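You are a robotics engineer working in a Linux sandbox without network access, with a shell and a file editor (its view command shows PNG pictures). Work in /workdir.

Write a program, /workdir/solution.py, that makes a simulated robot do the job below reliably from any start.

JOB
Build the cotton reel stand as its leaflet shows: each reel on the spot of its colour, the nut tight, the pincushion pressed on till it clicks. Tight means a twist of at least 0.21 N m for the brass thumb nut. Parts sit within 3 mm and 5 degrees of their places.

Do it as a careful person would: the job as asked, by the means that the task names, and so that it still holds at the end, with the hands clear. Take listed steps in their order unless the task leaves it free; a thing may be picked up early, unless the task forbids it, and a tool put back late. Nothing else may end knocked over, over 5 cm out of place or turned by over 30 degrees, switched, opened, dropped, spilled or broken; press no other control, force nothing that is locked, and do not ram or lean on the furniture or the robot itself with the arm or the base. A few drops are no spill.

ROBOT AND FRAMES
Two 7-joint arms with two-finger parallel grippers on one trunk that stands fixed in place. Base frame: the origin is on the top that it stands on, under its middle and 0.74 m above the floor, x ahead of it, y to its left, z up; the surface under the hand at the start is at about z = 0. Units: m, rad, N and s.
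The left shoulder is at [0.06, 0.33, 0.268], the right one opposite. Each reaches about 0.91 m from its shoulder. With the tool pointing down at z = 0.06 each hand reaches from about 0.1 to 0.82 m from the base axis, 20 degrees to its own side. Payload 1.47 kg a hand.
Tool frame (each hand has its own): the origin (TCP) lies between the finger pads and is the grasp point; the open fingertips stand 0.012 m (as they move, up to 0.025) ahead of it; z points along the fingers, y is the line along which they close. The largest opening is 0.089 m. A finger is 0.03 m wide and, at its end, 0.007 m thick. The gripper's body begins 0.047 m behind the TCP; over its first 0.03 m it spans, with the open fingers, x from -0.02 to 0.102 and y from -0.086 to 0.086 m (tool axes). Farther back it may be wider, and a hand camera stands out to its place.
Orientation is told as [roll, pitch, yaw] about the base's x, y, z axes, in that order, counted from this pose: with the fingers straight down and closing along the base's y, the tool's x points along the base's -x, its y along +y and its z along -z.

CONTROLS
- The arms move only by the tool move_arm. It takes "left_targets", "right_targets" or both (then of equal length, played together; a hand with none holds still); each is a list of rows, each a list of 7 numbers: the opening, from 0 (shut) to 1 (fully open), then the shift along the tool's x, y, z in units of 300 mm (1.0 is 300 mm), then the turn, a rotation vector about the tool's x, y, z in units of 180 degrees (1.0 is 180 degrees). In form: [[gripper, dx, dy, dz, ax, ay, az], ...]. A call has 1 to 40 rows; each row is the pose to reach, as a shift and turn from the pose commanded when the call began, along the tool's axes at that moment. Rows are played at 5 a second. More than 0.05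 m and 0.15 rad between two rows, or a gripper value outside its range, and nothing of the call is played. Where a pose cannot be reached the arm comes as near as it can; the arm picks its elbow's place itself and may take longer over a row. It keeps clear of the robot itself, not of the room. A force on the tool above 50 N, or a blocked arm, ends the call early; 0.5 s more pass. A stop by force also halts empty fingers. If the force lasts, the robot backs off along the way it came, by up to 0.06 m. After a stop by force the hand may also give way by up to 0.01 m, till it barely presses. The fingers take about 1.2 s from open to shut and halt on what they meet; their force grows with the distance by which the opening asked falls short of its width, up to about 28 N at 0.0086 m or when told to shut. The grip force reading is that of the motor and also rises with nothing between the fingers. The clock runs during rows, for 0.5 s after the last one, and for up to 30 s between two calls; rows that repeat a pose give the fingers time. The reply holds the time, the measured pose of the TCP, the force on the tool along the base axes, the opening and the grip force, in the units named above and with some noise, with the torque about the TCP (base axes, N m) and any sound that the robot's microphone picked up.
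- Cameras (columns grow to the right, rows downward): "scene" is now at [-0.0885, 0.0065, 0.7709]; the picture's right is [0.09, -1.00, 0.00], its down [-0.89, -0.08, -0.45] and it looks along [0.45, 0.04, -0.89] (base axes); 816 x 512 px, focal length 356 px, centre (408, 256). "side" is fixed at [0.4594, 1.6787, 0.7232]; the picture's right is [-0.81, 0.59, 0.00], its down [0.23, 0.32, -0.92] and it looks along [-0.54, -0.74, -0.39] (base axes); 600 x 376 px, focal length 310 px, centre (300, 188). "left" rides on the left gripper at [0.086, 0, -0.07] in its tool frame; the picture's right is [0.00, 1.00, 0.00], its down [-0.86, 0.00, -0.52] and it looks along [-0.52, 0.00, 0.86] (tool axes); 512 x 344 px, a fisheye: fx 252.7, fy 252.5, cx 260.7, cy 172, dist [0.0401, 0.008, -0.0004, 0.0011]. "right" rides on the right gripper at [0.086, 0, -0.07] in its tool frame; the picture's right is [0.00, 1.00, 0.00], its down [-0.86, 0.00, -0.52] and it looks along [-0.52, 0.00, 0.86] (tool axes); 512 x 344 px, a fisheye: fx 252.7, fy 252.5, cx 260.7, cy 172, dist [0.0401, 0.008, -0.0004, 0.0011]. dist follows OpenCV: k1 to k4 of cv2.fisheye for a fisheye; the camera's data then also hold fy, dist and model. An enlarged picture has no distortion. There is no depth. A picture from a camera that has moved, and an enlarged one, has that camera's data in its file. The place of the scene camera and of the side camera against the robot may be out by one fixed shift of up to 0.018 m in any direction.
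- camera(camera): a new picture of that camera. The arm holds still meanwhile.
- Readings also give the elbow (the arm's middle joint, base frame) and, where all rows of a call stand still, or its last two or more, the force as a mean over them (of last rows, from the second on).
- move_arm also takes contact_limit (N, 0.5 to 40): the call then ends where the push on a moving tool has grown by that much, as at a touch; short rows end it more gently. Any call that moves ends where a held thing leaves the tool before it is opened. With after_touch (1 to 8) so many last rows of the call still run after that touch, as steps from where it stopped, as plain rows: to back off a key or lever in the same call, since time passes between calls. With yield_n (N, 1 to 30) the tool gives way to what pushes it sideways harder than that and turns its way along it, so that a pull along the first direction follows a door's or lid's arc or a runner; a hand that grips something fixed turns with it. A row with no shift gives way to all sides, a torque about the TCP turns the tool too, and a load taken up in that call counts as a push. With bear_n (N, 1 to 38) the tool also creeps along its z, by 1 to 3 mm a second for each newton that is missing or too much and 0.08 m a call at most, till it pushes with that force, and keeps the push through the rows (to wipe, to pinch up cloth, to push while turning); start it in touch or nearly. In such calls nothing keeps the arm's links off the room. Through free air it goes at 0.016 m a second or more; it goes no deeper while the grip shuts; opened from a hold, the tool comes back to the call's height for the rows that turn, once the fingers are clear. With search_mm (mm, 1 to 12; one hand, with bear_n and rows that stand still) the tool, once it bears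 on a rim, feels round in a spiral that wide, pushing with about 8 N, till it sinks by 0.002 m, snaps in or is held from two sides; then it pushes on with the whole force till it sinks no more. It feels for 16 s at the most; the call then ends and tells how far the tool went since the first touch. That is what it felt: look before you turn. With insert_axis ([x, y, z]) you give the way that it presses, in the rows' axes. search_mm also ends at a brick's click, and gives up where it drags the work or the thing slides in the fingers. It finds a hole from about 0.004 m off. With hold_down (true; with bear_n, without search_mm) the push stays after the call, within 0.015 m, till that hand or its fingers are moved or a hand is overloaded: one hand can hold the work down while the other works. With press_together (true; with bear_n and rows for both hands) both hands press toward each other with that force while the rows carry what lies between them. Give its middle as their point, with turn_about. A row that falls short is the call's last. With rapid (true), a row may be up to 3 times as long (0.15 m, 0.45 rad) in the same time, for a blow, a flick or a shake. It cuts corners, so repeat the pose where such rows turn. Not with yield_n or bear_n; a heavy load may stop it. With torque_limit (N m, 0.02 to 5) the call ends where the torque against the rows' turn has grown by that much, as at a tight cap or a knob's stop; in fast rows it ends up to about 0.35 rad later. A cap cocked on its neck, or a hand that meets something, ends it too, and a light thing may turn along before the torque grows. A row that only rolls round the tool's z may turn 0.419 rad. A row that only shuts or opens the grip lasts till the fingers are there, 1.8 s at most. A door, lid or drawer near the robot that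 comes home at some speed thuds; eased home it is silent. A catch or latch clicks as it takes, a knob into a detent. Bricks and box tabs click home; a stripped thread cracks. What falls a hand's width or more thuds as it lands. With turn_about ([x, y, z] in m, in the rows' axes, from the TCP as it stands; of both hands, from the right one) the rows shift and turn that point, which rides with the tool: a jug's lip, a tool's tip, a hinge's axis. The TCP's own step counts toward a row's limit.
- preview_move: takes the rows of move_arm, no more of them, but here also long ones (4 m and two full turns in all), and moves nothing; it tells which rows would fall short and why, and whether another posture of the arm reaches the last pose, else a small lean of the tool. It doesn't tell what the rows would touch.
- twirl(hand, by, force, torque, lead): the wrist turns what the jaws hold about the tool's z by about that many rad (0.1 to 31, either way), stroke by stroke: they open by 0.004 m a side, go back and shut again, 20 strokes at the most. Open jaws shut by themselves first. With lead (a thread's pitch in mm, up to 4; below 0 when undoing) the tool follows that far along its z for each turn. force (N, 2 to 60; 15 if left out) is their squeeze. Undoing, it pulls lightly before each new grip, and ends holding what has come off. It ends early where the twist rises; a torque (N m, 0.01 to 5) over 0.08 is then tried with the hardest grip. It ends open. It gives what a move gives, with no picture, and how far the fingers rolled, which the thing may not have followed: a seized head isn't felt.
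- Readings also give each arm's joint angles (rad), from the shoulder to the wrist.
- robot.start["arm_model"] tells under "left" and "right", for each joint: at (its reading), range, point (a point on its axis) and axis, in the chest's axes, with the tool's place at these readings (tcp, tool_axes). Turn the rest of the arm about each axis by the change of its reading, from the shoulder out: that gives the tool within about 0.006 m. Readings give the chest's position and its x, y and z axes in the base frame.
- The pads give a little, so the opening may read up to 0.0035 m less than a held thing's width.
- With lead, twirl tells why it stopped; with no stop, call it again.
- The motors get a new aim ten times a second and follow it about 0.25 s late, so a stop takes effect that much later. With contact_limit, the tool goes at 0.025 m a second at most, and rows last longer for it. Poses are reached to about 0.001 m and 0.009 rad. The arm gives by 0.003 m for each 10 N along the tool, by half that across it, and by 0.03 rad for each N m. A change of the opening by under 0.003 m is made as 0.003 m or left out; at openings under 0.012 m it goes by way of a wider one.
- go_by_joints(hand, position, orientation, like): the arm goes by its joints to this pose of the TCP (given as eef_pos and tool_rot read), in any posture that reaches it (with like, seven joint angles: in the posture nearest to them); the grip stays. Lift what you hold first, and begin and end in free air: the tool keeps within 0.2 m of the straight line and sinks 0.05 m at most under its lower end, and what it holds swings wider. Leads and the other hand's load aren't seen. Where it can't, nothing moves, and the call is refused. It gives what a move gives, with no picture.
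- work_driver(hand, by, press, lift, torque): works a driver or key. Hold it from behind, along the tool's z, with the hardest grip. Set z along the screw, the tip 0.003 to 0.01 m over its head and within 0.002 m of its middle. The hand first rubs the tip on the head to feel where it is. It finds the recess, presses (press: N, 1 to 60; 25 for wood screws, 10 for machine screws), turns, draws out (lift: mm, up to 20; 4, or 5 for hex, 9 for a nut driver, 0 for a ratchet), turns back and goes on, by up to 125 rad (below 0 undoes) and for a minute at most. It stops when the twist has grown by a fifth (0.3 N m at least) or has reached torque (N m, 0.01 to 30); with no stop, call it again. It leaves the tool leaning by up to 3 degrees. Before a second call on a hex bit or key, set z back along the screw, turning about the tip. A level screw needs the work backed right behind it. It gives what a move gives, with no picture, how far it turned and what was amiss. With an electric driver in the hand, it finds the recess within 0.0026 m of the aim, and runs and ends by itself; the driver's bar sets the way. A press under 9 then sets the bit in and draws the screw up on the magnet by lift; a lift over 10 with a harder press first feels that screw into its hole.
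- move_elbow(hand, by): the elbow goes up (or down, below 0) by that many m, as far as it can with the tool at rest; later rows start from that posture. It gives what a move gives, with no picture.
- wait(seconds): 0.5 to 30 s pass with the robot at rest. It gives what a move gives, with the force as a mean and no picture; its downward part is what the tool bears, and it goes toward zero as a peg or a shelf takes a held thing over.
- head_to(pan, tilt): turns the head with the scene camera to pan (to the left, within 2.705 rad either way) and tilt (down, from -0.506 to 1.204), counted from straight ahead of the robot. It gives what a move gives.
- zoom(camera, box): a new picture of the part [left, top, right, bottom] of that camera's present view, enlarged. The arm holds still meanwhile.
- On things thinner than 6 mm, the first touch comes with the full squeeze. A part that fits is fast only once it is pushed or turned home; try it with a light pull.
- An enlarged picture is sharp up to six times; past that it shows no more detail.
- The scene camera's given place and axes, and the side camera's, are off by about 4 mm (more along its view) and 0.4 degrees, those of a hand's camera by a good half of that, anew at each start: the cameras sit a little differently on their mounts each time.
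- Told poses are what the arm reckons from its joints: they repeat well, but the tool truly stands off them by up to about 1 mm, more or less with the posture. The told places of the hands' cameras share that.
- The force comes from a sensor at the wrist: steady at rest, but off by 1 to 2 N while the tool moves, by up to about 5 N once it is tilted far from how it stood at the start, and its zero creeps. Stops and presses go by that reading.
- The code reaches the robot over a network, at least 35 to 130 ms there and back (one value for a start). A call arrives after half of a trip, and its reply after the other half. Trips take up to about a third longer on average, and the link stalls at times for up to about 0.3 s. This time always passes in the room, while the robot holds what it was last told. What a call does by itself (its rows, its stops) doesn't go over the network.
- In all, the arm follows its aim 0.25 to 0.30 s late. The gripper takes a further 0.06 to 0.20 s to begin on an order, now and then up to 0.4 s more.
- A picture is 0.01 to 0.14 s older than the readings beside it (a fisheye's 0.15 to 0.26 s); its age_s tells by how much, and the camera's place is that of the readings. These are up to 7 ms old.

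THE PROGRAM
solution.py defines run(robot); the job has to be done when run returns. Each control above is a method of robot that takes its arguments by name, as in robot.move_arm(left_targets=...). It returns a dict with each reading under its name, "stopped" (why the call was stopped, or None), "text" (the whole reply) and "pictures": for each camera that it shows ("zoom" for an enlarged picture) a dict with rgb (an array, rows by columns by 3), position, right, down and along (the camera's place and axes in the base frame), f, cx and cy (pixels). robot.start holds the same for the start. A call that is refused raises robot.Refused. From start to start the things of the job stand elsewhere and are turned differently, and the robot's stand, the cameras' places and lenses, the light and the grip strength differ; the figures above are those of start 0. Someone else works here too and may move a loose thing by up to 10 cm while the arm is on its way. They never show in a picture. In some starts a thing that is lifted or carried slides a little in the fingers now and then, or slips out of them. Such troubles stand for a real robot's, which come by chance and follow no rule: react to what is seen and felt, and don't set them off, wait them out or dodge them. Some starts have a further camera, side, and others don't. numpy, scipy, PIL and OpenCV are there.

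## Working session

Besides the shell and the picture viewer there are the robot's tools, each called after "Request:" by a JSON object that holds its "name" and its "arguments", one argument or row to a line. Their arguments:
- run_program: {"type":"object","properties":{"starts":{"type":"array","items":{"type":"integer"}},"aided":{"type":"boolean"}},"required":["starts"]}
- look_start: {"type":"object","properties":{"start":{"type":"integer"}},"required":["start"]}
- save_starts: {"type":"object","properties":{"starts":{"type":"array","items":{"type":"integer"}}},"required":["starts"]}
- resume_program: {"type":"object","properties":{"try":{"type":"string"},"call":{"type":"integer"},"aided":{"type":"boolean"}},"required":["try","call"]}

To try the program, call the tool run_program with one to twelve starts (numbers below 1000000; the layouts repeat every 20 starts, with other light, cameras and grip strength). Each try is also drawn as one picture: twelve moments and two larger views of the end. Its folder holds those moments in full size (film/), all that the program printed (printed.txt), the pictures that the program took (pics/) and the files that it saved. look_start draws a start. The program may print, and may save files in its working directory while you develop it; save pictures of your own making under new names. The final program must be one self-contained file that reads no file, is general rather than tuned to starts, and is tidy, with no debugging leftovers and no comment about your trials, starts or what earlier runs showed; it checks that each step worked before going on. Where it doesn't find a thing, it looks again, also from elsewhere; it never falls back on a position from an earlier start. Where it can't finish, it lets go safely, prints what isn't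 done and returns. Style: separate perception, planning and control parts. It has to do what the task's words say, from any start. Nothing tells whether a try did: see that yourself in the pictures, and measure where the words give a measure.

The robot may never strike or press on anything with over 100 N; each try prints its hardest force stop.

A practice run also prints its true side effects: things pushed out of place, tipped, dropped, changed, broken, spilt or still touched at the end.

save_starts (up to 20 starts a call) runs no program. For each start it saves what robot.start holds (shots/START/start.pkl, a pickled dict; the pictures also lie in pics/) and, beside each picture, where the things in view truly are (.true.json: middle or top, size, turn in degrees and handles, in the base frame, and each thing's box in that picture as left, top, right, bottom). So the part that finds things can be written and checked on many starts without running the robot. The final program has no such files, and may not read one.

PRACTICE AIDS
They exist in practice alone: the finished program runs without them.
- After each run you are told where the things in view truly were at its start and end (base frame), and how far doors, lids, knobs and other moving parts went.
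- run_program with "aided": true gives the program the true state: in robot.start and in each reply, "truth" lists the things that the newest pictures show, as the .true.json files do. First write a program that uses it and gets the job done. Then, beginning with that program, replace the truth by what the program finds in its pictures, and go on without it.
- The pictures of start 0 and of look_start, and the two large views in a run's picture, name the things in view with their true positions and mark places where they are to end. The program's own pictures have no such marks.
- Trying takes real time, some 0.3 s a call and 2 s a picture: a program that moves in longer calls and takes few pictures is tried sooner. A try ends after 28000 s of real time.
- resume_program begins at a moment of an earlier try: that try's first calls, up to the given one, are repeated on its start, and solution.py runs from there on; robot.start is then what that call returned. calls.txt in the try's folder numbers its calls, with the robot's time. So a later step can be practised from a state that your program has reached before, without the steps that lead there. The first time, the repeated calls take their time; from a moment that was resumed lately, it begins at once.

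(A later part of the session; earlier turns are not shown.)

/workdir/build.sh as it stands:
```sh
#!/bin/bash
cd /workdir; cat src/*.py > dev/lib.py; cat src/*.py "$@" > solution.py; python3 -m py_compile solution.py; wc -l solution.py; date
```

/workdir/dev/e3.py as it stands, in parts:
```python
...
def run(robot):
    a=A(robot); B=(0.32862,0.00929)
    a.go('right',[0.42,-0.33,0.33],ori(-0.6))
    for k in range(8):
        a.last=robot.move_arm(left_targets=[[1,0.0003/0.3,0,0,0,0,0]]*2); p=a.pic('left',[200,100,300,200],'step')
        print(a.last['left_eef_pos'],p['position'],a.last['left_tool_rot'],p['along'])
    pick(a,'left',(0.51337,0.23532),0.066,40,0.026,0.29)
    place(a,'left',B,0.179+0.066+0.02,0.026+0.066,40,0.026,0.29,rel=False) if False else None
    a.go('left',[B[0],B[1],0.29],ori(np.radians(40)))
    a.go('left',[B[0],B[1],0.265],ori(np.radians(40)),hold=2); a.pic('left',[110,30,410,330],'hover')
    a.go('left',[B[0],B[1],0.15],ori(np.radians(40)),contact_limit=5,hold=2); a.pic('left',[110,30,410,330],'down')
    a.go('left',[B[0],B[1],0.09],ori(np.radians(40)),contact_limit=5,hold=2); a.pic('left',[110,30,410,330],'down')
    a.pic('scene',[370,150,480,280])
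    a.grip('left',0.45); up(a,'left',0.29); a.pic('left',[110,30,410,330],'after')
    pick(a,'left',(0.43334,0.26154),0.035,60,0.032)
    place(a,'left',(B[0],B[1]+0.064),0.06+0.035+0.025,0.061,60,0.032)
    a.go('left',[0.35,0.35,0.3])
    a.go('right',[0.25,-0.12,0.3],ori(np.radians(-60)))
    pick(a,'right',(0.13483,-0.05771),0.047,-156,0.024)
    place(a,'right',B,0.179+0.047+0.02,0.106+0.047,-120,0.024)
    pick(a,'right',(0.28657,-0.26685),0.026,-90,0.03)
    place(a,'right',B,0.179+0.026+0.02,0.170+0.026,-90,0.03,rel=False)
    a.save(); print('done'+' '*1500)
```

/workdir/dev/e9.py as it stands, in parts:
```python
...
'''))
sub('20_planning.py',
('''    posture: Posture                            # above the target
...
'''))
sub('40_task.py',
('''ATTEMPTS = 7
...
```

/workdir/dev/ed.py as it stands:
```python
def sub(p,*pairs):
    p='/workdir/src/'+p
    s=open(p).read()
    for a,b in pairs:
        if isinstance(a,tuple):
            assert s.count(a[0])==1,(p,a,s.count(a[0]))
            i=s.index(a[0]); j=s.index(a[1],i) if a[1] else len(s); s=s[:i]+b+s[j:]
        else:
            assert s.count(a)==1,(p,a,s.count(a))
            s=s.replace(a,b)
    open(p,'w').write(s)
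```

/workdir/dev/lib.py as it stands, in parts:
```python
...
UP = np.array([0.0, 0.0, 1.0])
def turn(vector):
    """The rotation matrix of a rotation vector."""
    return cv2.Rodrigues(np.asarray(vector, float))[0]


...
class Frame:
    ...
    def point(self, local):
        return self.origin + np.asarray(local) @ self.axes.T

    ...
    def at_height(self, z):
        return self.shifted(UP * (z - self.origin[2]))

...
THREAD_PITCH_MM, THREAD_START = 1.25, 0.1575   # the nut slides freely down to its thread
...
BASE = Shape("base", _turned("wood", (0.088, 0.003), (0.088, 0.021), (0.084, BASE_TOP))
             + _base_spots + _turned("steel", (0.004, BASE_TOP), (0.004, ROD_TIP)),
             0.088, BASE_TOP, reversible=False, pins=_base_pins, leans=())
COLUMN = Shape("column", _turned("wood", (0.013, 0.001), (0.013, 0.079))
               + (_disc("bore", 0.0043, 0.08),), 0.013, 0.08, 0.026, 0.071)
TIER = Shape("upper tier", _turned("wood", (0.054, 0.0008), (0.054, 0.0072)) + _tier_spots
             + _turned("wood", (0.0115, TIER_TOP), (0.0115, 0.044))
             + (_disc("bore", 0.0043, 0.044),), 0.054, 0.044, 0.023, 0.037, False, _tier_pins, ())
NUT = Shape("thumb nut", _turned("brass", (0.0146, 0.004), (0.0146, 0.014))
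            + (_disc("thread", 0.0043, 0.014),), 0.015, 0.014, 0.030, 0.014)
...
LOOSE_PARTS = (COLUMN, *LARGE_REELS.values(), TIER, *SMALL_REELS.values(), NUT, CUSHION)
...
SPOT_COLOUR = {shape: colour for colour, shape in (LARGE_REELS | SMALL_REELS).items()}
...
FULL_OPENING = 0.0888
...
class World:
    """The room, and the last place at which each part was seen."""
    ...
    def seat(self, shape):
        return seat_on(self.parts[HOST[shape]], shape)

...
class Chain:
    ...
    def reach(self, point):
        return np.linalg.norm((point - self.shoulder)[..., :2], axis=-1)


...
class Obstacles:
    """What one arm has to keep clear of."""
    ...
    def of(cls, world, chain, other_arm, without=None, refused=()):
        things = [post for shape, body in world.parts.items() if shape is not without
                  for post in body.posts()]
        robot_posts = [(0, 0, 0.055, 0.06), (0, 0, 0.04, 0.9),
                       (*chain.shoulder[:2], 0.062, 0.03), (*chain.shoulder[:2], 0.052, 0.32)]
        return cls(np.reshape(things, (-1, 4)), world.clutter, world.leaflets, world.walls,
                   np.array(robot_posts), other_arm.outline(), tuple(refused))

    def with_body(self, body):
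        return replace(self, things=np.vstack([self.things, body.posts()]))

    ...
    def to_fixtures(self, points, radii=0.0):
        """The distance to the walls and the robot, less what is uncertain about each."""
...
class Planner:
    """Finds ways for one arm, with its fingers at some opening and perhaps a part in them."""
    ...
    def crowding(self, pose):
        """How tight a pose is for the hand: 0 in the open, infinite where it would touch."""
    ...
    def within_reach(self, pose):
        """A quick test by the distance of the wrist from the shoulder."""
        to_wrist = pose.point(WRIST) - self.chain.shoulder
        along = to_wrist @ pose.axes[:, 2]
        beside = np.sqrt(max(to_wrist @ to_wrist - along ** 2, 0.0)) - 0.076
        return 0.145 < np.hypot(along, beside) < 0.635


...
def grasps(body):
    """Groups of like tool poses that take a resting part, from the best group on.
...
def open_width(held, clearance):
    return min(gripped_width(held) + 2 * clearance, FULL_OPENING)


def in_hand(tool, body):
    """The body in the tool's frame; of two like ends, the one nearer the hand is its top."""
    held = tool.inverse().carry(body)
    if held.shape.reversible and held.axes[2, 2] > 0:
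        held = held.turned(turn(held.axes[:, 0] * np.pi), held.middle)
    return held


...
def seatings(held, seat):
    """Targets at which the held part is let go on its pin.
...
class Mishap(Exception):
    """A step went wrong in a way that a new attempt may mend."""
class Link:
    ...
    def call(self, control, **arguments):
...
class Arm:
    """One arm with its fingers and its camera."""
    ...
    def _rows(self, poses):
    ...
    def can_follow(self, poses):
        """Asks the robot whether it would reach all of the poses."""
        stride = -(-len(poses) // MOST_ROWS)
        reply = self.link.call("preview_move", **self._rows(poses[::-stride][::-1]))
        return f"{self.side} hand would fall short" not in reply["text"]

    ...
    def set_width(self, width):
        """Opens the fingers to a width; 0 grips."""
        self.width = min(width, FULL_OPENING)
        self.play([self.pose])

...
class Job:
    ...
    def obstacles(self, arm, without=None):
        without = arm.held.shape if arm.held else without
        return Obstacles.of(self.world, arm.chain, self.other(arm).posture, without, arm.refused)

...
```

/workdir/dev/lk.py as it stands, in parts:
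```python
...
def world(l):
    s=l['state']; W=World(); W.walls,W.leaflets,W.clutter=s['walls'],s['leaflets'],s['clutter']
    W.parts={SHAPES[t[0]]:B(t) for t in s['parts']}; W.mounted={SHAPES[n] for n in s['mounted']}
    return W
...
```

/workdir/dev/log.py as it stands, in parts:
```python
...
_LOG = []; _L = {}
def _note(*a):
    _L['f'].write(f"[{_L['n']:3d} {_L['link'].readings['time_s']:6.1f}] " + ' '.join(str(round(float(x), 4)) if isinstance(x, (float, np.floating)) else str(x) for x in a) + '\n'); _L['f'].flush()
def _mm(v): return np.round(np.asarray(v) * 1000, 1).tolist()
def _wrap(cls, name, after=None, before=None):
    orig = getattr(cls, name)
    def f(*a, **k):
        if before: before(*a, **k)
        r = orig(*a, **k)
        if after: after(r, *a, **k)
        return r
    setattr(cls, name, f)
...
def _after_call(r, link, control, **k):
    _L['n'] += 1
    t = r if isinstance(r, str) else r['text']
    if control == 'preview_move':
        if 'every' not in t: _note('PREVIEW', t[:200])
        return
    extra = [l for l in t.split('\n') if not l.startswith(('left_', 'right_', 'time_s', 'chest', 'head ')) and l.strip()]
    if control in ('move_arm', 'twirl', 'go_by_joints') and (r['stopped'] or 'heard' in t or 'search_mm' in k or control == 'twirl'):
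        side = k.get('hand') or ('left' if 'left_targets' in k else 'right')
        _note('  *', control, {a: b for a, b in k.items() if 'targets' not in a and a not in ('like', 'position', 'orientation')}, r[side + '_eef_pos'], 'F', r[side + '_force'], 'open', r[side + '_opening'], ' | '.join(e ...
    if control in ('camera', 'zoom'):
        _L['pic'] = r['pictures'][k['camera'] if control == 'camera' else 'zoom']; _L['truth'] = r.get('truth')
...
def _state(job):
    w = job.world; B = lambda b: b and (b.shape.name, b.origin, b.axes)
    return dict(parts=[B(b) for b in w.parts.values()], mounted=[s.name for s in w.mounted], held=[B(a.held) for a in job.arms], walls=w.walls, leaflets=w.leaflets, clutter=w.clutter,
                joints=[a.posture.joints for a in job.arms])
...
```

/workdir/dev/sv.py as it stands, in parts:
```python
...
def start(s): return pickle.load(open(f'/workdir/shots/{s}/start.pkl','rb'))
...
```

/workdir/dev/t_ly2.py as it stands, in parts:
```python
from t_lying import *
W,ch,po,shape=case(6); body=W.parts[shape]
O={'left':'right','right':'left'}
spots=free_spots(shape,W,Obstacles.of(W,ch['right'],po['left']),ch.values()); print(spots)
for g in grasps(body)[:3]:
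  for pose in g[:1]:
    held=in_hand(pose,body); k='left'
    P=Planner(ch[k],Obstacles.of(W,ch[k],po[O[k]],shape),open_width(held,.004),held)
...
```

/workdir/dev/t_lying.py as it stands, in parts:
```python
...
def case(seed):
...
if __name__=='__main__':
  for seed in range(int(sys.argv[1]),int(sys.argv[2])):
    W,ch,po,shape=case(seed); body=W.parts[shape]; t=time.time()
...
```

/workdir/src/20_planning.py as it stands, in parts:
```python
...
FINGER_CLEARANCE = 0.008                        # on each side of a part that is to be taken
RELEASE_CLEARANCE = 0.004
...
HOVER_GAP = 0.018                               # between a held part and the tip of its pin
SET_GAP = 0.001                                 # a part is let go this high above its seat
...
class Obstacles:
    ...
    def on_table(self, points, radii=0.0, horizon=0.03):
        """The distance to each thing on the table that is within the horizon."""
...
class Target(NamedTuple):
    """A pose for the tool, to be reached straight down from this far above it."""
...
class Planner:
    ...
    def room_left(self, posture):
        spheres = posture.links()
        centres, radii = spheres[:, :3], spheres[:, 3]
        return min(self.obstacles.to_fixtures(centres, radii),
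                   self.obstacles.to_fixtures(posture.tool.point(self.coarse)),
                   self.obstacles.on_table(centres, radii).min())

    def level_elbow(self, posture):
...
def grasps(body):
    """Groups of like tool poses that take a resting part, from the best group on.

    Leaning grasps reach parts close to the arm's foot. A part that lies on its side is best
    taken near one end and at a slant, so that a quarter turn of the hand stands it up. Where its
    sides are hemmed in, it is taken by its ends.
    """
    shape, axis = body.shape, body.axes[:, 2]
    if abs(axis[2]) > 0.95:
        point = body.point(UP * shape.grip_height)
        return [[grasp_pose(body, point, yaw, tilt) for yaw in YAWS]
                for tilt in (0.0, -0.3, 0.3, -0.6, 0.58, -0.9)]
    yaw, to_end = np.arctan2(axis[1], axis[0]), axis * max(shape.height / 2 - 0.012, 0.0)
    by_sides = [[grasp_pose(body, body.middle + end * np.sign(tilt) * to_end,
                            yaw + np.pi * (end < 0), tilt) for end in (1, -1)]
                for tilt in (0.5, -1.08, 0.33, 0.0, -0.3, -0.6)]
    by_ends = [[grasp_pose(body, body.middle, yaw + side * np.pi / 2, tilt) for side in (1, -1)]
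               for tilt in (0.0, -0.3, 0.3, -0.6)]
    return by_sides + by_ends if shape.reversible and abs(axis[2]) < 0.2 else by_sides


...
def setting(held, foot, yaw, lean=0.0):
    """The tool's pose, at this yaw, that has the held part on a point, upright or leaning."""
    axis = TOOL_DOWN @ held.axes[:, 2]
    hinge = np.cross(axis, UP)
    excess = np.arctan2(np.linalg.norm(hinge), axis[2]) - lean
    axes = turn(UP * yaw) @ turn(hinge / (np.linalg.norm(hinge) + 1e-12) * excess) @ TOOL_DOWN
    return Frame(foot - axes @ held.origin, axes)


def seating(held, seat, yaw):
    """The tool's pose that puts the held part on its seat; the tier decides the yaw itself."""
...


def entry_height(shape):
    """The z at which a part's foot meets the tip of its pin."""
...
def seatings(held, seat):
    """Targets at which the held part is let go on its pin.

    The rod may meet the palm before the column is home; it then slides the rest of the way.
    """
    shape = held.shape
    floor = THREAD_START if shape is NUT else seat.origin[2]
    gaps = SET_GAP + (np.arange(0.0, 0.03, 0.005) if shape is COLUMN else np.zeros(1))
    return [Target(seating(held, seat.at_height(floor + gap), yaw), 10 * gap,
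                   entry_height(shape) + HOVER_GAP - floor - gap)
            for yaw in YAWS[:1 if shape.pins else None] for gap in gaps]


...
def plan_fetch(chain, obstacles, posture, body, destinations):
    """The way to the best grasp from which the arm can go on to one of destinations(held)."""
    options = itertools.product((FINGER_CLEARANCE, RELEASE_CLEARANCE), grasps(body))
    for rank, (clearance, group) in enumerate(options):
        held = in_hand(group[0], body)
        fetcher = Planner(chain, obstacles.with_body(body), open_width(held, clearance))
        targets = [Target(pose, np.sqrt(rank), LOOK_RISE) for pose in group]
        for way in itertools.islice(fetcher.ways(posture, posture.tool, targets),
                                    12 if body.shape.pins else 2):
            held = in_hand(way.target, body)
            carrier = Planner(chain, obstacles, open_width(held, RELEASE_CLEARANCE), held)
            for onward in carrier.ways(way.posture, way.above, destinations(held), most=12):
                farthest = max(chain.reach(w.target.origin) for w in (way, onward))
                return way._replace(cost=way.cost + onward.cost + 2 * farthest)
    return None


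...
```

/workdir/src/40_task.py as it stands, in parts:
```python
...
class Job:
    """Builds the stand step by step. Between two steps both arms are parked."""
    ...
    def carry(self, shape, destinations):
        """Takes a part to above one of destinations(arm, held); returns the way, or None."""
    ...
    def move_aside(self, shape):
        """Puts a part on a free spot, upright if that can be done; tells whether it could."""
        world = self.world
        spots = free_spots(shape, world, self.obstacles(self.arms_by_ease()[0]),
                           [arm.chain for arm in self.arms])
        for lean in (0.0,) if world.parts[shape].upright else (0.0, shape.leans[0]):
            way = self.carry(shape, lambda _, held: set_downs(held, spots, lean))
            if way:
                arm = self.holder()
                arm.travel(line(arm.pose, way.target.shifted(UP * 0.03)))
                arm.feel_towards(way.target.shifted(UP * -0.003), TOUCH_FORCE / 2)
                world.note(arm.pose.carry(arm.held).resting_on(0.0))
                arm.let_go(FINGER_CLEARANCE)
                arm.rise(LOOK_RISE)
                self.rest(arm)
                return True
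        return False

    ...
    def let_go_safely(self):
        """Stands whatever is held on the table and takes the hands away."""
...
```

```bash
cd /workdir/dev && cat > e10.py <<'EOF'
from ed import sub
sub('20_planning.py',
('''body.middle + end * np.sign(tilt) * to_end''','''body.middle - end * np.sign(tilt) * to_end'''),
('''    hinge = np.cross(axis, UP)
''','''    hinge = np.cross(axis, UP) + [0.0, 1e-9, 0.0]
'''),
('''turn(hinge / (np.linalg.norm(hinge) + 1e-12) * excess)''','''turn(hinge / np.linalg.norm(hinge) * excess)'''),
('''                   self.obstacles.on_table(centres, radii).min())
''','''                   self.obstacles.on_table(centres, radii).min(), (centres[:, 2] - radii).min())
'''),
)
EOF
python3 e10.py; cd ..; ./build.sh dev/log.py; cd dev; python3 t_ly2.py | grep tilt; (timeout 400 python3 t_lying.py 0 40 > /tmp/l1.txt 2>&1 &); timeout 400 python3 t_lying.py 40 80 > /tmp/l2.txt 2>&1; sleep 2; cat /tmp/l1.txt /tmp/l2.txt
```

```text
2251 solution.py
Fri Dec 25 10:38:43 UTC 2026
grasp tilt 0.5 zmin 0.002999999999999999 set tilt -1.0707963272743222 zmin 0.008591099998569975 [-0.021   0.      0.0284]
grasp tilt -1.08 zmin 0.004406019163807357 set tilt 0.49079632591293865 zmin 0.013016932857937168 [0.0076 0.     0.0411]
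grasp tilt 0.33 zmin 0.002999999999999999 set tilt -1.2407963271189395 zmin 0.0049826101803458825 [-0.0257 -0.      0.0237]
0 ok   pincushio [ 0.39 -0.21] -1.0 dbase 0.232 lay:r0.3>-1.0 seat:l0.5>-1.4 22
1 ok   blue reel [0.34 0.08] 0.0 dbase 0.268 seat:r0.5>-1.1 0
2 ok   pincushio [ 0.38 -0.22] -0.3 dbase 0.261 seat:l0.5>-1.4 2
3 FAIL small pin [ 0.26 -0.05] 0.0 dbase 0.13 lay:l0.5>0.5 lay:l0.5>0.5 lay:r0.5>0.5 lay:r0.5>0.5 lay:l0.5>0.5 47
4 FAIL small bla [ 0.31 -0.23] 0.0 dbase 0.147 lay:r0.5>0.5 lay:l0.5>0.5 lay:l0.5>0.5 lay:l0.5>0.5 lay:l0.5>0.5 40
5 FAIL small bla [0.16 0.02] 0.0 dbase 0.127  2
6 ok   blue reel [0.22 0.2 ] 0.0 dbase 0.195 seat:l-1.1>0.5 4
7 ok   pincushio [ 0.43 -0.18] -1.0 dbase 0.249 lay:r0.3>-1.0 seat:l-0.0>-1.3 15
8 FAIL small bla [ 0.34 -0.17] 0.0 dbase 0.145 lay:r0.5>0.5 lay:l0.5>0.5 lay:l0.5>0.5 lay:l0.5>0.5 lay:l0.5>0.5 40
9 ok   blue reel [ 0.48 -0.12] 0.0 dbase 0.212 seat:r-0.6>1.0 3
10 FAIL small pin [ 0.47 -0.53] 0.0 dbase 0.28 lay:r0.5>0.5 lay:r0.5>0.5 lay:r0.5>0.5 lay:r0.5>0.5 lay:r0.5>0.5 27
11 ok   red reel [0.43 0.05] 0.0 dbase 0.167 seat:r0.5>-1.1 1
12 FAIL small whi [0.36 0.02] 0.0 dbase 0.135 lay:r0.5>0.5 lay:l0.5>0.5 lay:l0.5>0.5 lay:l0.5>0.5 lay:l0.5>0.5 30
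13 ok   pincushio [ 0.43 -0.14] -1.0 dbase 0.118 lay:r-0.6>0.7 seat:r-0.0>-1.3 19
14 ok   red reel [0.28 0.03] 0.0 dbase 0.136 seat:l0.5>-1.1 1
15 FAIL pincushio [ 0.62 -0.23] -0.3 dbase 0.327  0
16 ok   purple re [0.38 0.13] 0.0 dbase 0.164 seat:l0.5>-1.1 2
17 FAIL small bla [ 0.25 -0.11] 0.0 dbase 0.225 lay:r0.5>0.5 lay:r0.5>0.5 lay:r0.5>0.5 lay:r0.5>0.5 lay:r0.5>0.5 46
18 ok   pincushio [ 0.4  -0.07] -0.3 dbase 0.173 seat:r0.3>-1.5 2
19 FAIL small whi [ 0.39 -0.13] 0.0 dbase 0.147 lay:r0.5>0.5 lay:l0.5>0.5 lay:l0.5>0.5 lay:l0.5>0.5 lay:l0.5>0.5 39
20 ok   pincushio [ 0.33 -0.32] -1.0 dbase 0.327 lay:r0.3>-1.0 seat:l0.5>-1.4 38
21 FAIL yellow re [ 0.23 -0.  ] 0.0 dbase 0.223  1
40 FAIL purple re [0.26 0.1 ] 0.0 dbase 0.116 NB-up:l-0.0>-0.0 2
41 FAIL small whi [ 0.24 -0.2 ] 0.0 dbase 0.122 NB-up:r-0.6>-0.6 12
42 ok   red reel [0.36 0.21] 0.0 dbase 0.167 seat:l0.5>-1.1 2
43 ok   purple re [0.23 0.2 ] 0.0 dbase 0.244 seat:r0.5>-1.1 2
44 FAIL small bla [ 0.34 -0.21] 0.0 dbase 0.118 lay:r0.3>0.3 lay:r0.5>0.5 lay:r0.5>0.5 lay:l0.5>0.5 lay:l0.5>0.5 43
45 ok   pincushio [ 0.3  -0.07] -1.0 dbase 0.131 lay:r0.3>-1.0 lay:r0.5>0.5 seat:r0.5>-1.3 29
46 ok   purple re [0.22 0.25] 0.0 dbase 0.242 seat:l0.5>-1.1 2
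47 ok   red reel [ 0.22 -0.02] 0.0 dbase 0.159 seat:r0.5>-1.1 1
48 ok   red reel [0.37 0.2 ] 0.0 dbase 0.222 seat:l0.5>-1.1 3
49 ok   column [0.43 0.18] 0.0 dbase 0.136 seat:l-0.0>-1.6 1
50 FAIL small pin [ 0.36 -0.42] 0.0 dbase 0.125 lay:r0.5>0.5 lay:r0.5>0.5 lay:r0.5>0.5 lay:r0.5>0.5 lay:r0.5>0.5 31
51 ok   green ree [0.19 0.06] 0.0 dbase 0.25 seat:r0.5>-1.1 0
52 ok   pincushio [ 0.27 -0.09] -1.0 dbase 0.128 lay:r0.3>-1.0 seat:l0.5>-1.4 17
53 FAIL small pin [0.46 0.06] 0.0 dbase 0.123 lay:l-0.3n>-0.3 lay:l0.5>0.5 lay:l0.5>0.5 lay:l0.5>0.5 lay:l0.5>0.5 30
54 ok   yellow re [0.26 0.09] 0.0 dbase 0.186 seat:l0.5>-1.1 7
55 ok   pincushio [ 0.55 -0.29] -1.0 dbase 0.336 lay:r0.3>-1.0 seat:r-0.0>-1.3 14
56 ok   green ree [0.48 0.27] 0.0 dbase 0.317 seat:l0.5>-1.1 1
57 FAIL column [0.16 0.1 ] 0.0 dbase 0.252 NB-up:l-0.0>-0.0 NB-up:l-0.0>-0.0 9
58 FAIL purple re [0.25 0.05] 0.0 dbase 0.116  0
59 FAIL small pin [ 0.18 -0.01] 0.0 dbase 0.178 lay:r0.5>0.5 lay:r0.5>0.5 lay:r0.5>0.5 lay:r0.5>0.5 lay:l0.5>0.5 42
60 ok   orange re [0.26 0.12] 0.0 dbase 0.126 up:r0.3>-1.2 seat:l-0.3>-0.3 10
61 ok   blue reel [0.34 0.06] 0.0 dbase 0.245 seat:r0.5>-1.1 0
62 ok   blue reel [ 0.11 -0.08] 0.0 dbase 0.267 seat:l-0.6>1.0 2
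63 ok   blue reel [0.54 0.2 ] 0.0 dbase 0.256 seat:l-0.6>1.0 4
64 ok   purple re [ 0.29 -0.08] 0.0 dbase 0.139 seat:r0.5>-1.1 2
65 ok   orange re [ 0.42 -0.02] 0.0 dbase 0.16 seat:r-1.1>0.5 6
66 FAIL pincushio [ 0.18 -0.12] -1.0 dbase 0.123  21
67 FAIL small pin [ 0.29 -0.28] 0.0 dbase 0.342 lay:r0.5>0.5 lay:r0.5>0.5 lay:r0.5>0.5 lay:r0.5>0.5 lay:r0.5>0.5 42
68 ok   blue reel [ 0.24 -0.25] 0.0 dbase 0.252 seat:r0.5>-1.1 1
69 ok   column [0.43 0.17] 0.0 dbase 0.123 seat:l0.5>-1.1 1
70 FAIL small whi [ 0.18 -0.37] 0.0 dbase 0.122  0
71 ok   pincushio [ 0.31 -0.27] -0.3 dbase 0.174 seat:r-0.0>-1.3 2
72 ok   pincushio [ 0.36 -0.31] -1.0 dbase 0.363 lay:r0.3>-1.0 seat:r0.5>-1.4 28
73 FAIL small pin [0.42 0.07] 0.0 dbase 0.109  1
74 ok   orange re [0.36 0.1 ] 0.0 dbase 0.223 seat:l0.5>-1.1 1
```

```bash
cd /workdir/dev && cat > t_ly2.py <<'EOF'
from t_lying import *
W,ch,po,shape=case(int(sys.argv[1])); body=W.parts[shape]
O={'left':'right','right':'left'}
for k in ch:
 for g in grasps(body)[:4]:
  for pose in g[:1]:
    held=in_hand(pose,body)
    ob=Obstacles.of(W,ch[k],po[O[k]],shape)
    F=Planner(ch[k],ob.with_body(body),open_width(held,.008))
    P=Planner(ch[k],ob,open_width(held,.004),held)
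    T=seatings(held,W.seat(shape))
    print(k,'grasp tilt',round(-np.arcsin(pose.axes[2,0]),2),[(int(F.within_reach(p)),round(F.crowding(p),1)) for p in g],'set tilt',round(-np.arcsin(T[0].pose.axes[2,0]),2),held.origin)
    print('  ',' '.join(f'{int(P.within_reach(t.pose))}:{ob.on_table(t.pose.point(P.fine)).min()*1000:.0f}' for t in T))
EOF
python3 t_ly2.py 8
```

```text
left grasp tilt 0.5 [(1, 1.6), (1, 3.0)] set tilt -1.07 [-0.0082  0.      0.0248]
   1:-4 1:-4 1:-4 1:-4 1:-6 1:-7 1:-11 1:-10 1:-9 1:-7 1:-9 1:-6 1:-10 1:-10 1:-10 1:-8 1:-6 1:-4 1:-4 0:-4 0:-4 0:-4 0:-4 0:-4
left grasp tilt -1.08 [(1, inf), (1, 1.6)] set tilt 0.49 [0.     0.     0.0304]
   1:-8 1:-10 1:-11 1:-8 1:-6 1:-4 1:0 1:1 1:1 1:1 1:2 1:1 1:1 1:1 1:1 1:-3 1:-6 1:-7 1:-10 1:-11 1:-8 1:-4 1:1 1:-3
left grasp tilt 0.33 [(1, 1.6), (1, 2.4)] set tilt -1.24 [-0.0124  0.      0.0223]
   1:-1 1:-1 1:-1 1:-1 1:-6 1:-7 1:-11 1:-10 1:-9 1:-8 1:-12 1:-10 1:-10 1:-11 1:-11 1:-8 1:-6 1:-1 0:-1 0:-1 0:-1 0:-1 0:-1 0:-1
left grasp tilt -0.0 [(1, 1.7), (1, 1.7)] set tilt 1.57 [0.016  0.     0.0135]
   1:-15 1:-11 1:-12 1:-12 1:-6 0:-3 0:0 0:2 0:2 0:2 0:2 0:2 0:2 1:2 1:1 1:-2 1:-6 1:-9 1:-12 1:-10 1:-14 1:-14 1:-14 1:-13
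right grasp tilt 0.5 [(1, 1.6), (1, 3.0)] set tilt -1.07 [-0.0082  0.      0.0248]
   1:-4 1:-4 1:-4 1:-4 1:-6 1:-7 1:-11 1:-10 1:-9 1:-7 1:-9 1:-6 1:-10 1:-10 1:-10 1:-8 1:-6 1:-4 1:-4 1:-4 1:-4 1:-4 1:-4 1:-4
right grasp tilt -1.08 [(1, inf), (0, 1.6)] set tilt 0.49 [0.     0.     0.0304]
   1:-8 1:-10 1:-11 1:-8 1:-6 1:-4 1:0 1:1 1:1 1:1 1:2 1:1 1:1 1:1 1:1 1:-3 1:-6 1:-7 1:-10 1:-11 1:-8 1:-4 1:1 1:-3
right grasp tilt 0.33 [(1, 1.6), (1, 2.4)] set tilt -1.24 [-0.0124  0.      0.0223]
   1:-1 1:-1 0:-1 0:-1 0:-6 1:-7 1:-11 1:-10 1:-9 1:-8 1:-12 1:-10 1:-10 1:-11 1:-11 1:-8 1:-6 1:-1 1:-1 1:-1 1:-1 1:-1 1:-1 1:-1
right grasp tilt -0.0 [(1, 1.7), (1, 1.7)] set tilt 1.57 [0.016  0.     0.0135]
   1:-15 1:-11 1:-12 1:-12 1:-6 1:-3 1:0 1:2 1:2 1:2 1:2 1:2 1:2 0:2 0:1 0:-2 0:-6 0:-9 1:-12 1:-10 1:-14 1:-14 1:-14 1:-13
```

```bash
cd /workdir/dev && cat > e10.py <<'EOF'
from ed import sub
sub('20_planning.py',
('''shape.height / 2 - 0.012, 0.0)''','''shape.height / 2 - 0.008, 0.0)'''),
('''for tilt in (0.5, -1.08, 0.33, 0.0, -0.3, -0.6)]''','''for tilt in (0.6, -1.05, 0.35, 0.0, -0.3, -0.6)]'''),
(('''    The rod may meet the palm''','''                   entry_height(shape) + HOVER_GAP'''),
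'''    The column, whose rod meets the palm, and a reel held at a slant slide the last of the way.
    """
    shape = held.shape
    floor = THREAD_START if shape is NUT else seat.origin[2]
    slide = 0.03 if shape is COLUMN else 0.012 if shape in SPOT_COLOUR else 0.002
    gaps = np.arange(SET_GAP, slide, 0.005)
    return [Target(seating(held, seat.at_height(floor + gap), yaw), 60 * gap,
'''),
)
EOF
python3 e10.py; cd ..; ./build.sh dev/log.py; cd dev; sed -i 's/for seed in range(int(sys.argv\[1\]),int(sys.argv\[2\])):/for seed in map(int,sys.argv[1:]):/' t_lying.py; (timeout 400 python3 t_lying.py 3 4 5 8 10 12 15 17 19 21 40 41 > /tmp/l1.txt 2>&1 &); timeout 400 python3 t_lying.py 44 50 53 57 58 59 66 67 70 73 > /tmp/l2.txt 2>&1; sleep 20; cat /tmp/l1.txt /tmp/l2.txt
```

```text
2252 solution.py
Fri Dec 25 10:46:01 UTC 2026
3 ok   small pin [ 0.26 -0.05] 0.0 dbase 0.13 seat:l-0.0>1.6 4
4 ok   small bla [ 0.31 -0.23] 0.0 dbase 0.147 seat:r0.6>-1.0 1
5 FAIL small bla [0.16 0.02] 0.0 dbase 0.127  2
8 ok   small bla [ 0.34 -0.17] 0.0 dbase 0.145 seat:r0.3>-1.2 9
10 ok   small pin [ 0.47 -0.53] 0.0 dbase 0.28 seat:r0.6>-1.0 0
12 ok   small whi [0.36 0.02] 0.0 dbase 0.135 seat:l-0.0>1.6 10
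15 FAIL pincushio [ 0.62 -0.23] -0.3 dbase 0.327  0
17 ok   small bla [ 0.25 -0.11] 0.0 dbase 0.225 seat:r0.6>-1.0 1
19 ok   small whi [ 0.39 -0.13] 0.0 dbase 0.147 seat:r0.6>-1.0 3
21 FAIL yellow re [ 0.23 -0.  ] 0.0 dbase 0.223  1
40 ok   purple re [0.26 0.1 ] 0.0 dbase 0.116 NB-up:l-0.0>-0.0 seat:l-1.1n>0.5 2
41 FAIL small whi [ 0.24 -0.2 ] 0.0 dbase 0.122 NB-up:r-0.6>-0.6 11
44 ok   small bla [ 0.34 -0.21] 0.0 dbase 0.118 seat:l0.3>-1.2 1
50 ok   small pin [ 0.36 -0.42] 0.0 dbase 0.125 seat:r0.6>-1.0 0
53 ok   small pin [0.46 0.06] 0.0 dbase 0.123 seat:l-0.3>1.3 1
57 FAIL column [0.16 0.1 ] 0.0 dbase 0.252 NB-up:l-0.0>-0.0 NB-up:l-0.0>-0.0 6
58 FAIL purple re [0.25 0.05] 0.0 dbase 0.116  1
59 ok   small pin [ 0.18 -0.01] 0.0 dbase 0.178 seat:r-0.0>1.6 4
66 FAIL pincushio [ 0.18 -0.12] -1.0 dbase 0.123  20
67 ok   small pin [ 0.29 -0.28] 0.0 dbase 0.342 seat:r0.6>-1.0 2
70 FAIL small whi [ 0.18 -0.37] 0.0 dbase 0.122  0
73 FAIL small pin [0.42 0.07] 0.0 dbase 0.109  1
```

```bash
cd /workdir/dev && cat > t_ly2.py <<'EOF'
from t_lying import *
import matplotlib
for seed in map(int,sys.argv[1:]):
    W,ch,po,shape=case(seed); body=W.parts[shape]
    O={'left':'right','right':'left'}; r=(body.middle-W.parts[BASE].origin)[:2]
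    print(seed,shape.name,'axis vs radial',round(np.degrees(np.arccos(abs(body.axes[:2,2]@r)/np.linalg.norm(r)))),'base',W.parts[BASE].origin[:2])
    k=min(ch,key=lambda k:ch[k].reach(body.middle))
    ob=Obstacles.of(W,ch[k],po[O[k]],shape); out=[]
    for g in grasps(body):
        held=in_hand(g[0],body); F=Planner(ch[k],ob,open_width(held,.004))
        out.append(','.join(f'{int(F.within_reach(p))}:{ob.on_table(p.point(F.fine)).min()*1000:.0f}/{ob.to_fixtures(p.point(F.coarse))*1000:.0f}' for p in g[::1 if len(g)<3 else 6]))
    print('  ',' '.join(out))
EOF
sed -i '/matplotlib/d' t_ly2.py; python3 t_ly2.py 5 21 41 57 58 66 70 73
```

```text
5 small black reel axis vs radial 1 base [0.276 0.058]
   1:22/-29,1:-51/84 1:-54/88,1:27/-34 1:25/-21,1:-51/87 1:16/9,1:-23/61 1:-14/39,1:9/20 1:-35/71,1:22/-8 1:-12/34,1:-12/34 1:-11/32,1:-7/37 1:-7/37,1:-11/32 1:-10/31,1:4/41
21 yellow reel axis vs radial 78 base [ 0.357 -0.184]
   1:-1/148,1:-11/85 1:-10/64,1:-2/150 1:-3/143,1:-9/97 1:-10/121,1:-10/110 1:-9/99,1:-4/134 1:-11/85,1:-1/148 1:3/99,1:3/124 1:7/119,1:-1/101 1:-1/88,1:7/135 1:7/134,1:3/80
41 small white reel axis vs radial 31 base [ 0.357 -0.184]
   0:-1/86,1:-28/122 1:-42/132,1:-4/75 0:-1/93,1:-13/116 0:2/104,0:-9/104 1:-10/115,0:-1/94 1:-28/122,0:-1/86 0:-4/71,0:-4/113 1:-6/88,0:-2/79 0:-2/55,1:-6/129 1:-17/115,0:-3/48
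57 column axis vs radial 63 base [0.409 0.051]
   1:-12/64,0:17/19 0:21/8,1:-12/64 1:-10/64,0:16/29 1:-3/75,1:-3/75 0:16/75,1:-11/65 0:17/47,1:-12/64 1:9/94,1:9/45 1:8/65,1:6/68 1:6/109,1:8/21 1:6/32,1:5/99
58 purple reel axis vs radial 81 base [0.352 0.097]
   1:-9/115,1:-10/155 1:-8/167,1:-4/107 1:-8/121,1:-11/149 1:-8/134,1:-8/134 1:-11/148,1:-7/122 1:-10/155,1:-9/115 1:11/101,1:-8/150 1:-2/130,1:5/124 1:5/83,1:-12/167 1:-12/158,1:2/91
66 pincushion axis vs radial 90 base [0.193 0.007]
   1:-10/81,1:12/100,1:-10/122,1:-16/100 1:-10/101,1:-10/93,0:-9/89,0:-8/107 0:-9/64,0:15/84,1:-10/130,1:-51/93 1:-10/126,1:-31/81,0:-7/61,0:11/77 0:-7/53,0:11/73,1:-10/127,1:-52/82 1:-7/129,1:-52/67,1:-7/43,0:15/56
70 small white reel axis vs radial 38 base [ 0.288 -0.318]
   0:6/2,0:-25/18 1:-39/28,1:10/4 0:8/2,0:-14/12 0:3/4,0:3/4 0:-12/12,0:9/2 0:-25/18,0:6/2 0:-7/13,0:-7/-39 0:-1/-20,0:-13/-17 0:-13/37,0:-1/-43 0:-2/-42,1:-17/15
73 small pink reel axis vs radial 58 base [ 0.379 -0.034]
   1:-29/214,1:-41/153 1:-43/140,1:-29/207 1:-21/227,1:-21/164 1:-9/250,1:-9/198 1:-7/210,1:-20/228 1:-6/179,1:-29/248 1:-14/239,1:-5/239 1:-11/240,1:-12/234 1:-14/234,1:-11/240 1:-9/243,1:-30/230
```

```bash
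cd /workdir/dev && cat > e10.py <<'EOF'
from ed import sub
sub('20_planning.py',
('''    options = itertools.product((FINGER_CLEARANCE, RELEASE_CLEARANCE), grasps(body))
''','''    options = itertools.product((FINGER_CLEARANCE, RELEASE_CLEARANCE), grasps(body))
    at_grasp = obstacles.with_body(body) if body.upright else obstacles
'''),
('''Planner(chain, obstacles.with_body(body), open_width(held, clearance))''','''Planner(chain, at_grasp, open_width(held, clearance))'''),
)
sub('40_task.py',
('''(0.0, shape.leans[0]):''','''(0.0, *shape.leans):'''))
EOF
python3 e10.py; cat > drop.py <<'EOF'


# ---- development only: let parts fall on purpose, to practise picking them up again
_D = dict(done=set(), skip=set())
ATTEMPTS = 4
_follow = Arm.follow
def _follow_drop(arm, way):
    rng = _D.setdefault('rng', np.random.default_rng(int(abs(arm.link.robot.start['left_eef_pos'][0] * 1e4)) + 1))
    sh = arm.held and arm.held.shape
    if sh and sh not in _D['done'] and sys._getframe(2).f_code.co_name == 'carry':
        _D['done'].add(sh)
        leg = list(itertools.takewhile(lambda s: type(s) is not Posture, way.steps))[:36]
        if len(leg) > 2 and rng.uniform() < {TIER: 0.4, COLUMN: 0.6}.get(sh, 1.0) and arm.can_follow(leg):
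            k = int(rng.integers(1, len(leg)))
            poses = (leg + leg[-1:] * 4)[:k + 4]
            rows = arm._rows(poses)
            for r in list(rows.values())[0][max(k - 2, 0):]: r[0] = min(1.0, (arm.opening + 0.008) / FULL_OPENING)
            arm.link.call('move_arm', **rows); arm.pose = poses[-1]
            _note('== DROP', sh.name, 'at', leg[k].carry(arm.held).origin, 'dbase', np.linalg.norm((leg[k].origin - _L['job'].world.parts[BASE].origin)[:2]))
            arm.set_width(0.0)
            raise Mishap('dropped on purpose')
    return _follow(arm, way)
Arm.follow = _follow_drop
World.loose = lambda w: [s for s in LOOSE_PARTS if s not in w.mounted and s not in _D['skip']]
_persist = Job.persist
def _persist_skip(job, step, *a):
    try:
        return _persist(job, step, *a)
    except Unfinished as e:
        if not (a and a[0] in SPOT_COLOUR): raise
        _note('== SKIP', a[0].name, e); _D['skip'].add(a[0]); job.world.lost.clear(); job.let_go_safely(); _persist(job, job.rest_both)
Job.persist = _persist_skip
_sp = search_points
def search_points(w, near): return _sp(w, near)[:4]
def _after_survey(pic, job):
    if job.world.lost:
        tr = {NAMES_(t['name']): t for t in _L['truth'] or []}
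        _LOG.append(dict(n=_L['n'], tag='survey', side='scene', pic=dict(pic, position=np.add(pic['position'], job.head.shift)), gains=job.head.gains, mount=np.zeros(6), opening=None, truth=_L['truth'], state=_state(job), lost=[s.name for s in job.world.lost]))
NAMES_ = lambda n: n
_wrap(Job, 'survey', _after_survey)
def _after_spot(r, w, view, shapes):
    for s in w.fallen & r - w.mounted:
        b = w.parts[s]; key = s.name.replace(' reel', '').split()[-1]
        t = next((t for t in _L['truth'] or [] if key in t['name'] and 'peg' not in t['name']), None)
        _note('    seen', s.name, _mm(b.middle), 'lean', round(np.degrees(np.arccos(b.axes[2, 2]))), 'true', t and (_mm(t['centre']), t['tilt']))
_wrap(World, 'spot', _after_spot)
EOF
cd ..; ./build.sh dev/log.py dev/drop.py; cd dev;  timeout 400 python3 t_lying.py 21 57 58 66 41
```

```text
2299 solution.py
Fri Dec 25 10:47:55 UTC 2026
21 ok   yellow re [ 0.23 -0.  ] 0.0 dbase 0.223 lay:l-0.0E>-0.0 lay:l0.3>0.3 seat:r0.3>-1.2 19
57 ok   column [0.16 0.1 ] 0.0 dbase 0.252 lay:l-0.0En>-0.0 seat:r0.3>-1.2 9
58 ok   purple re [0.25 0.05] 0.0 dbase 0.116 lay:l-0.0E>-0.0 seat:l0.6>-1.0 8
66 FAIL pincushio [ 0.18 -0.12] -1.0 dbase 0.123  21
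41 FAIL small whi [ 0.24 -0.2 ] 0.0 dbase 0.122 NB-up:r-0.6>-0.6 12
```

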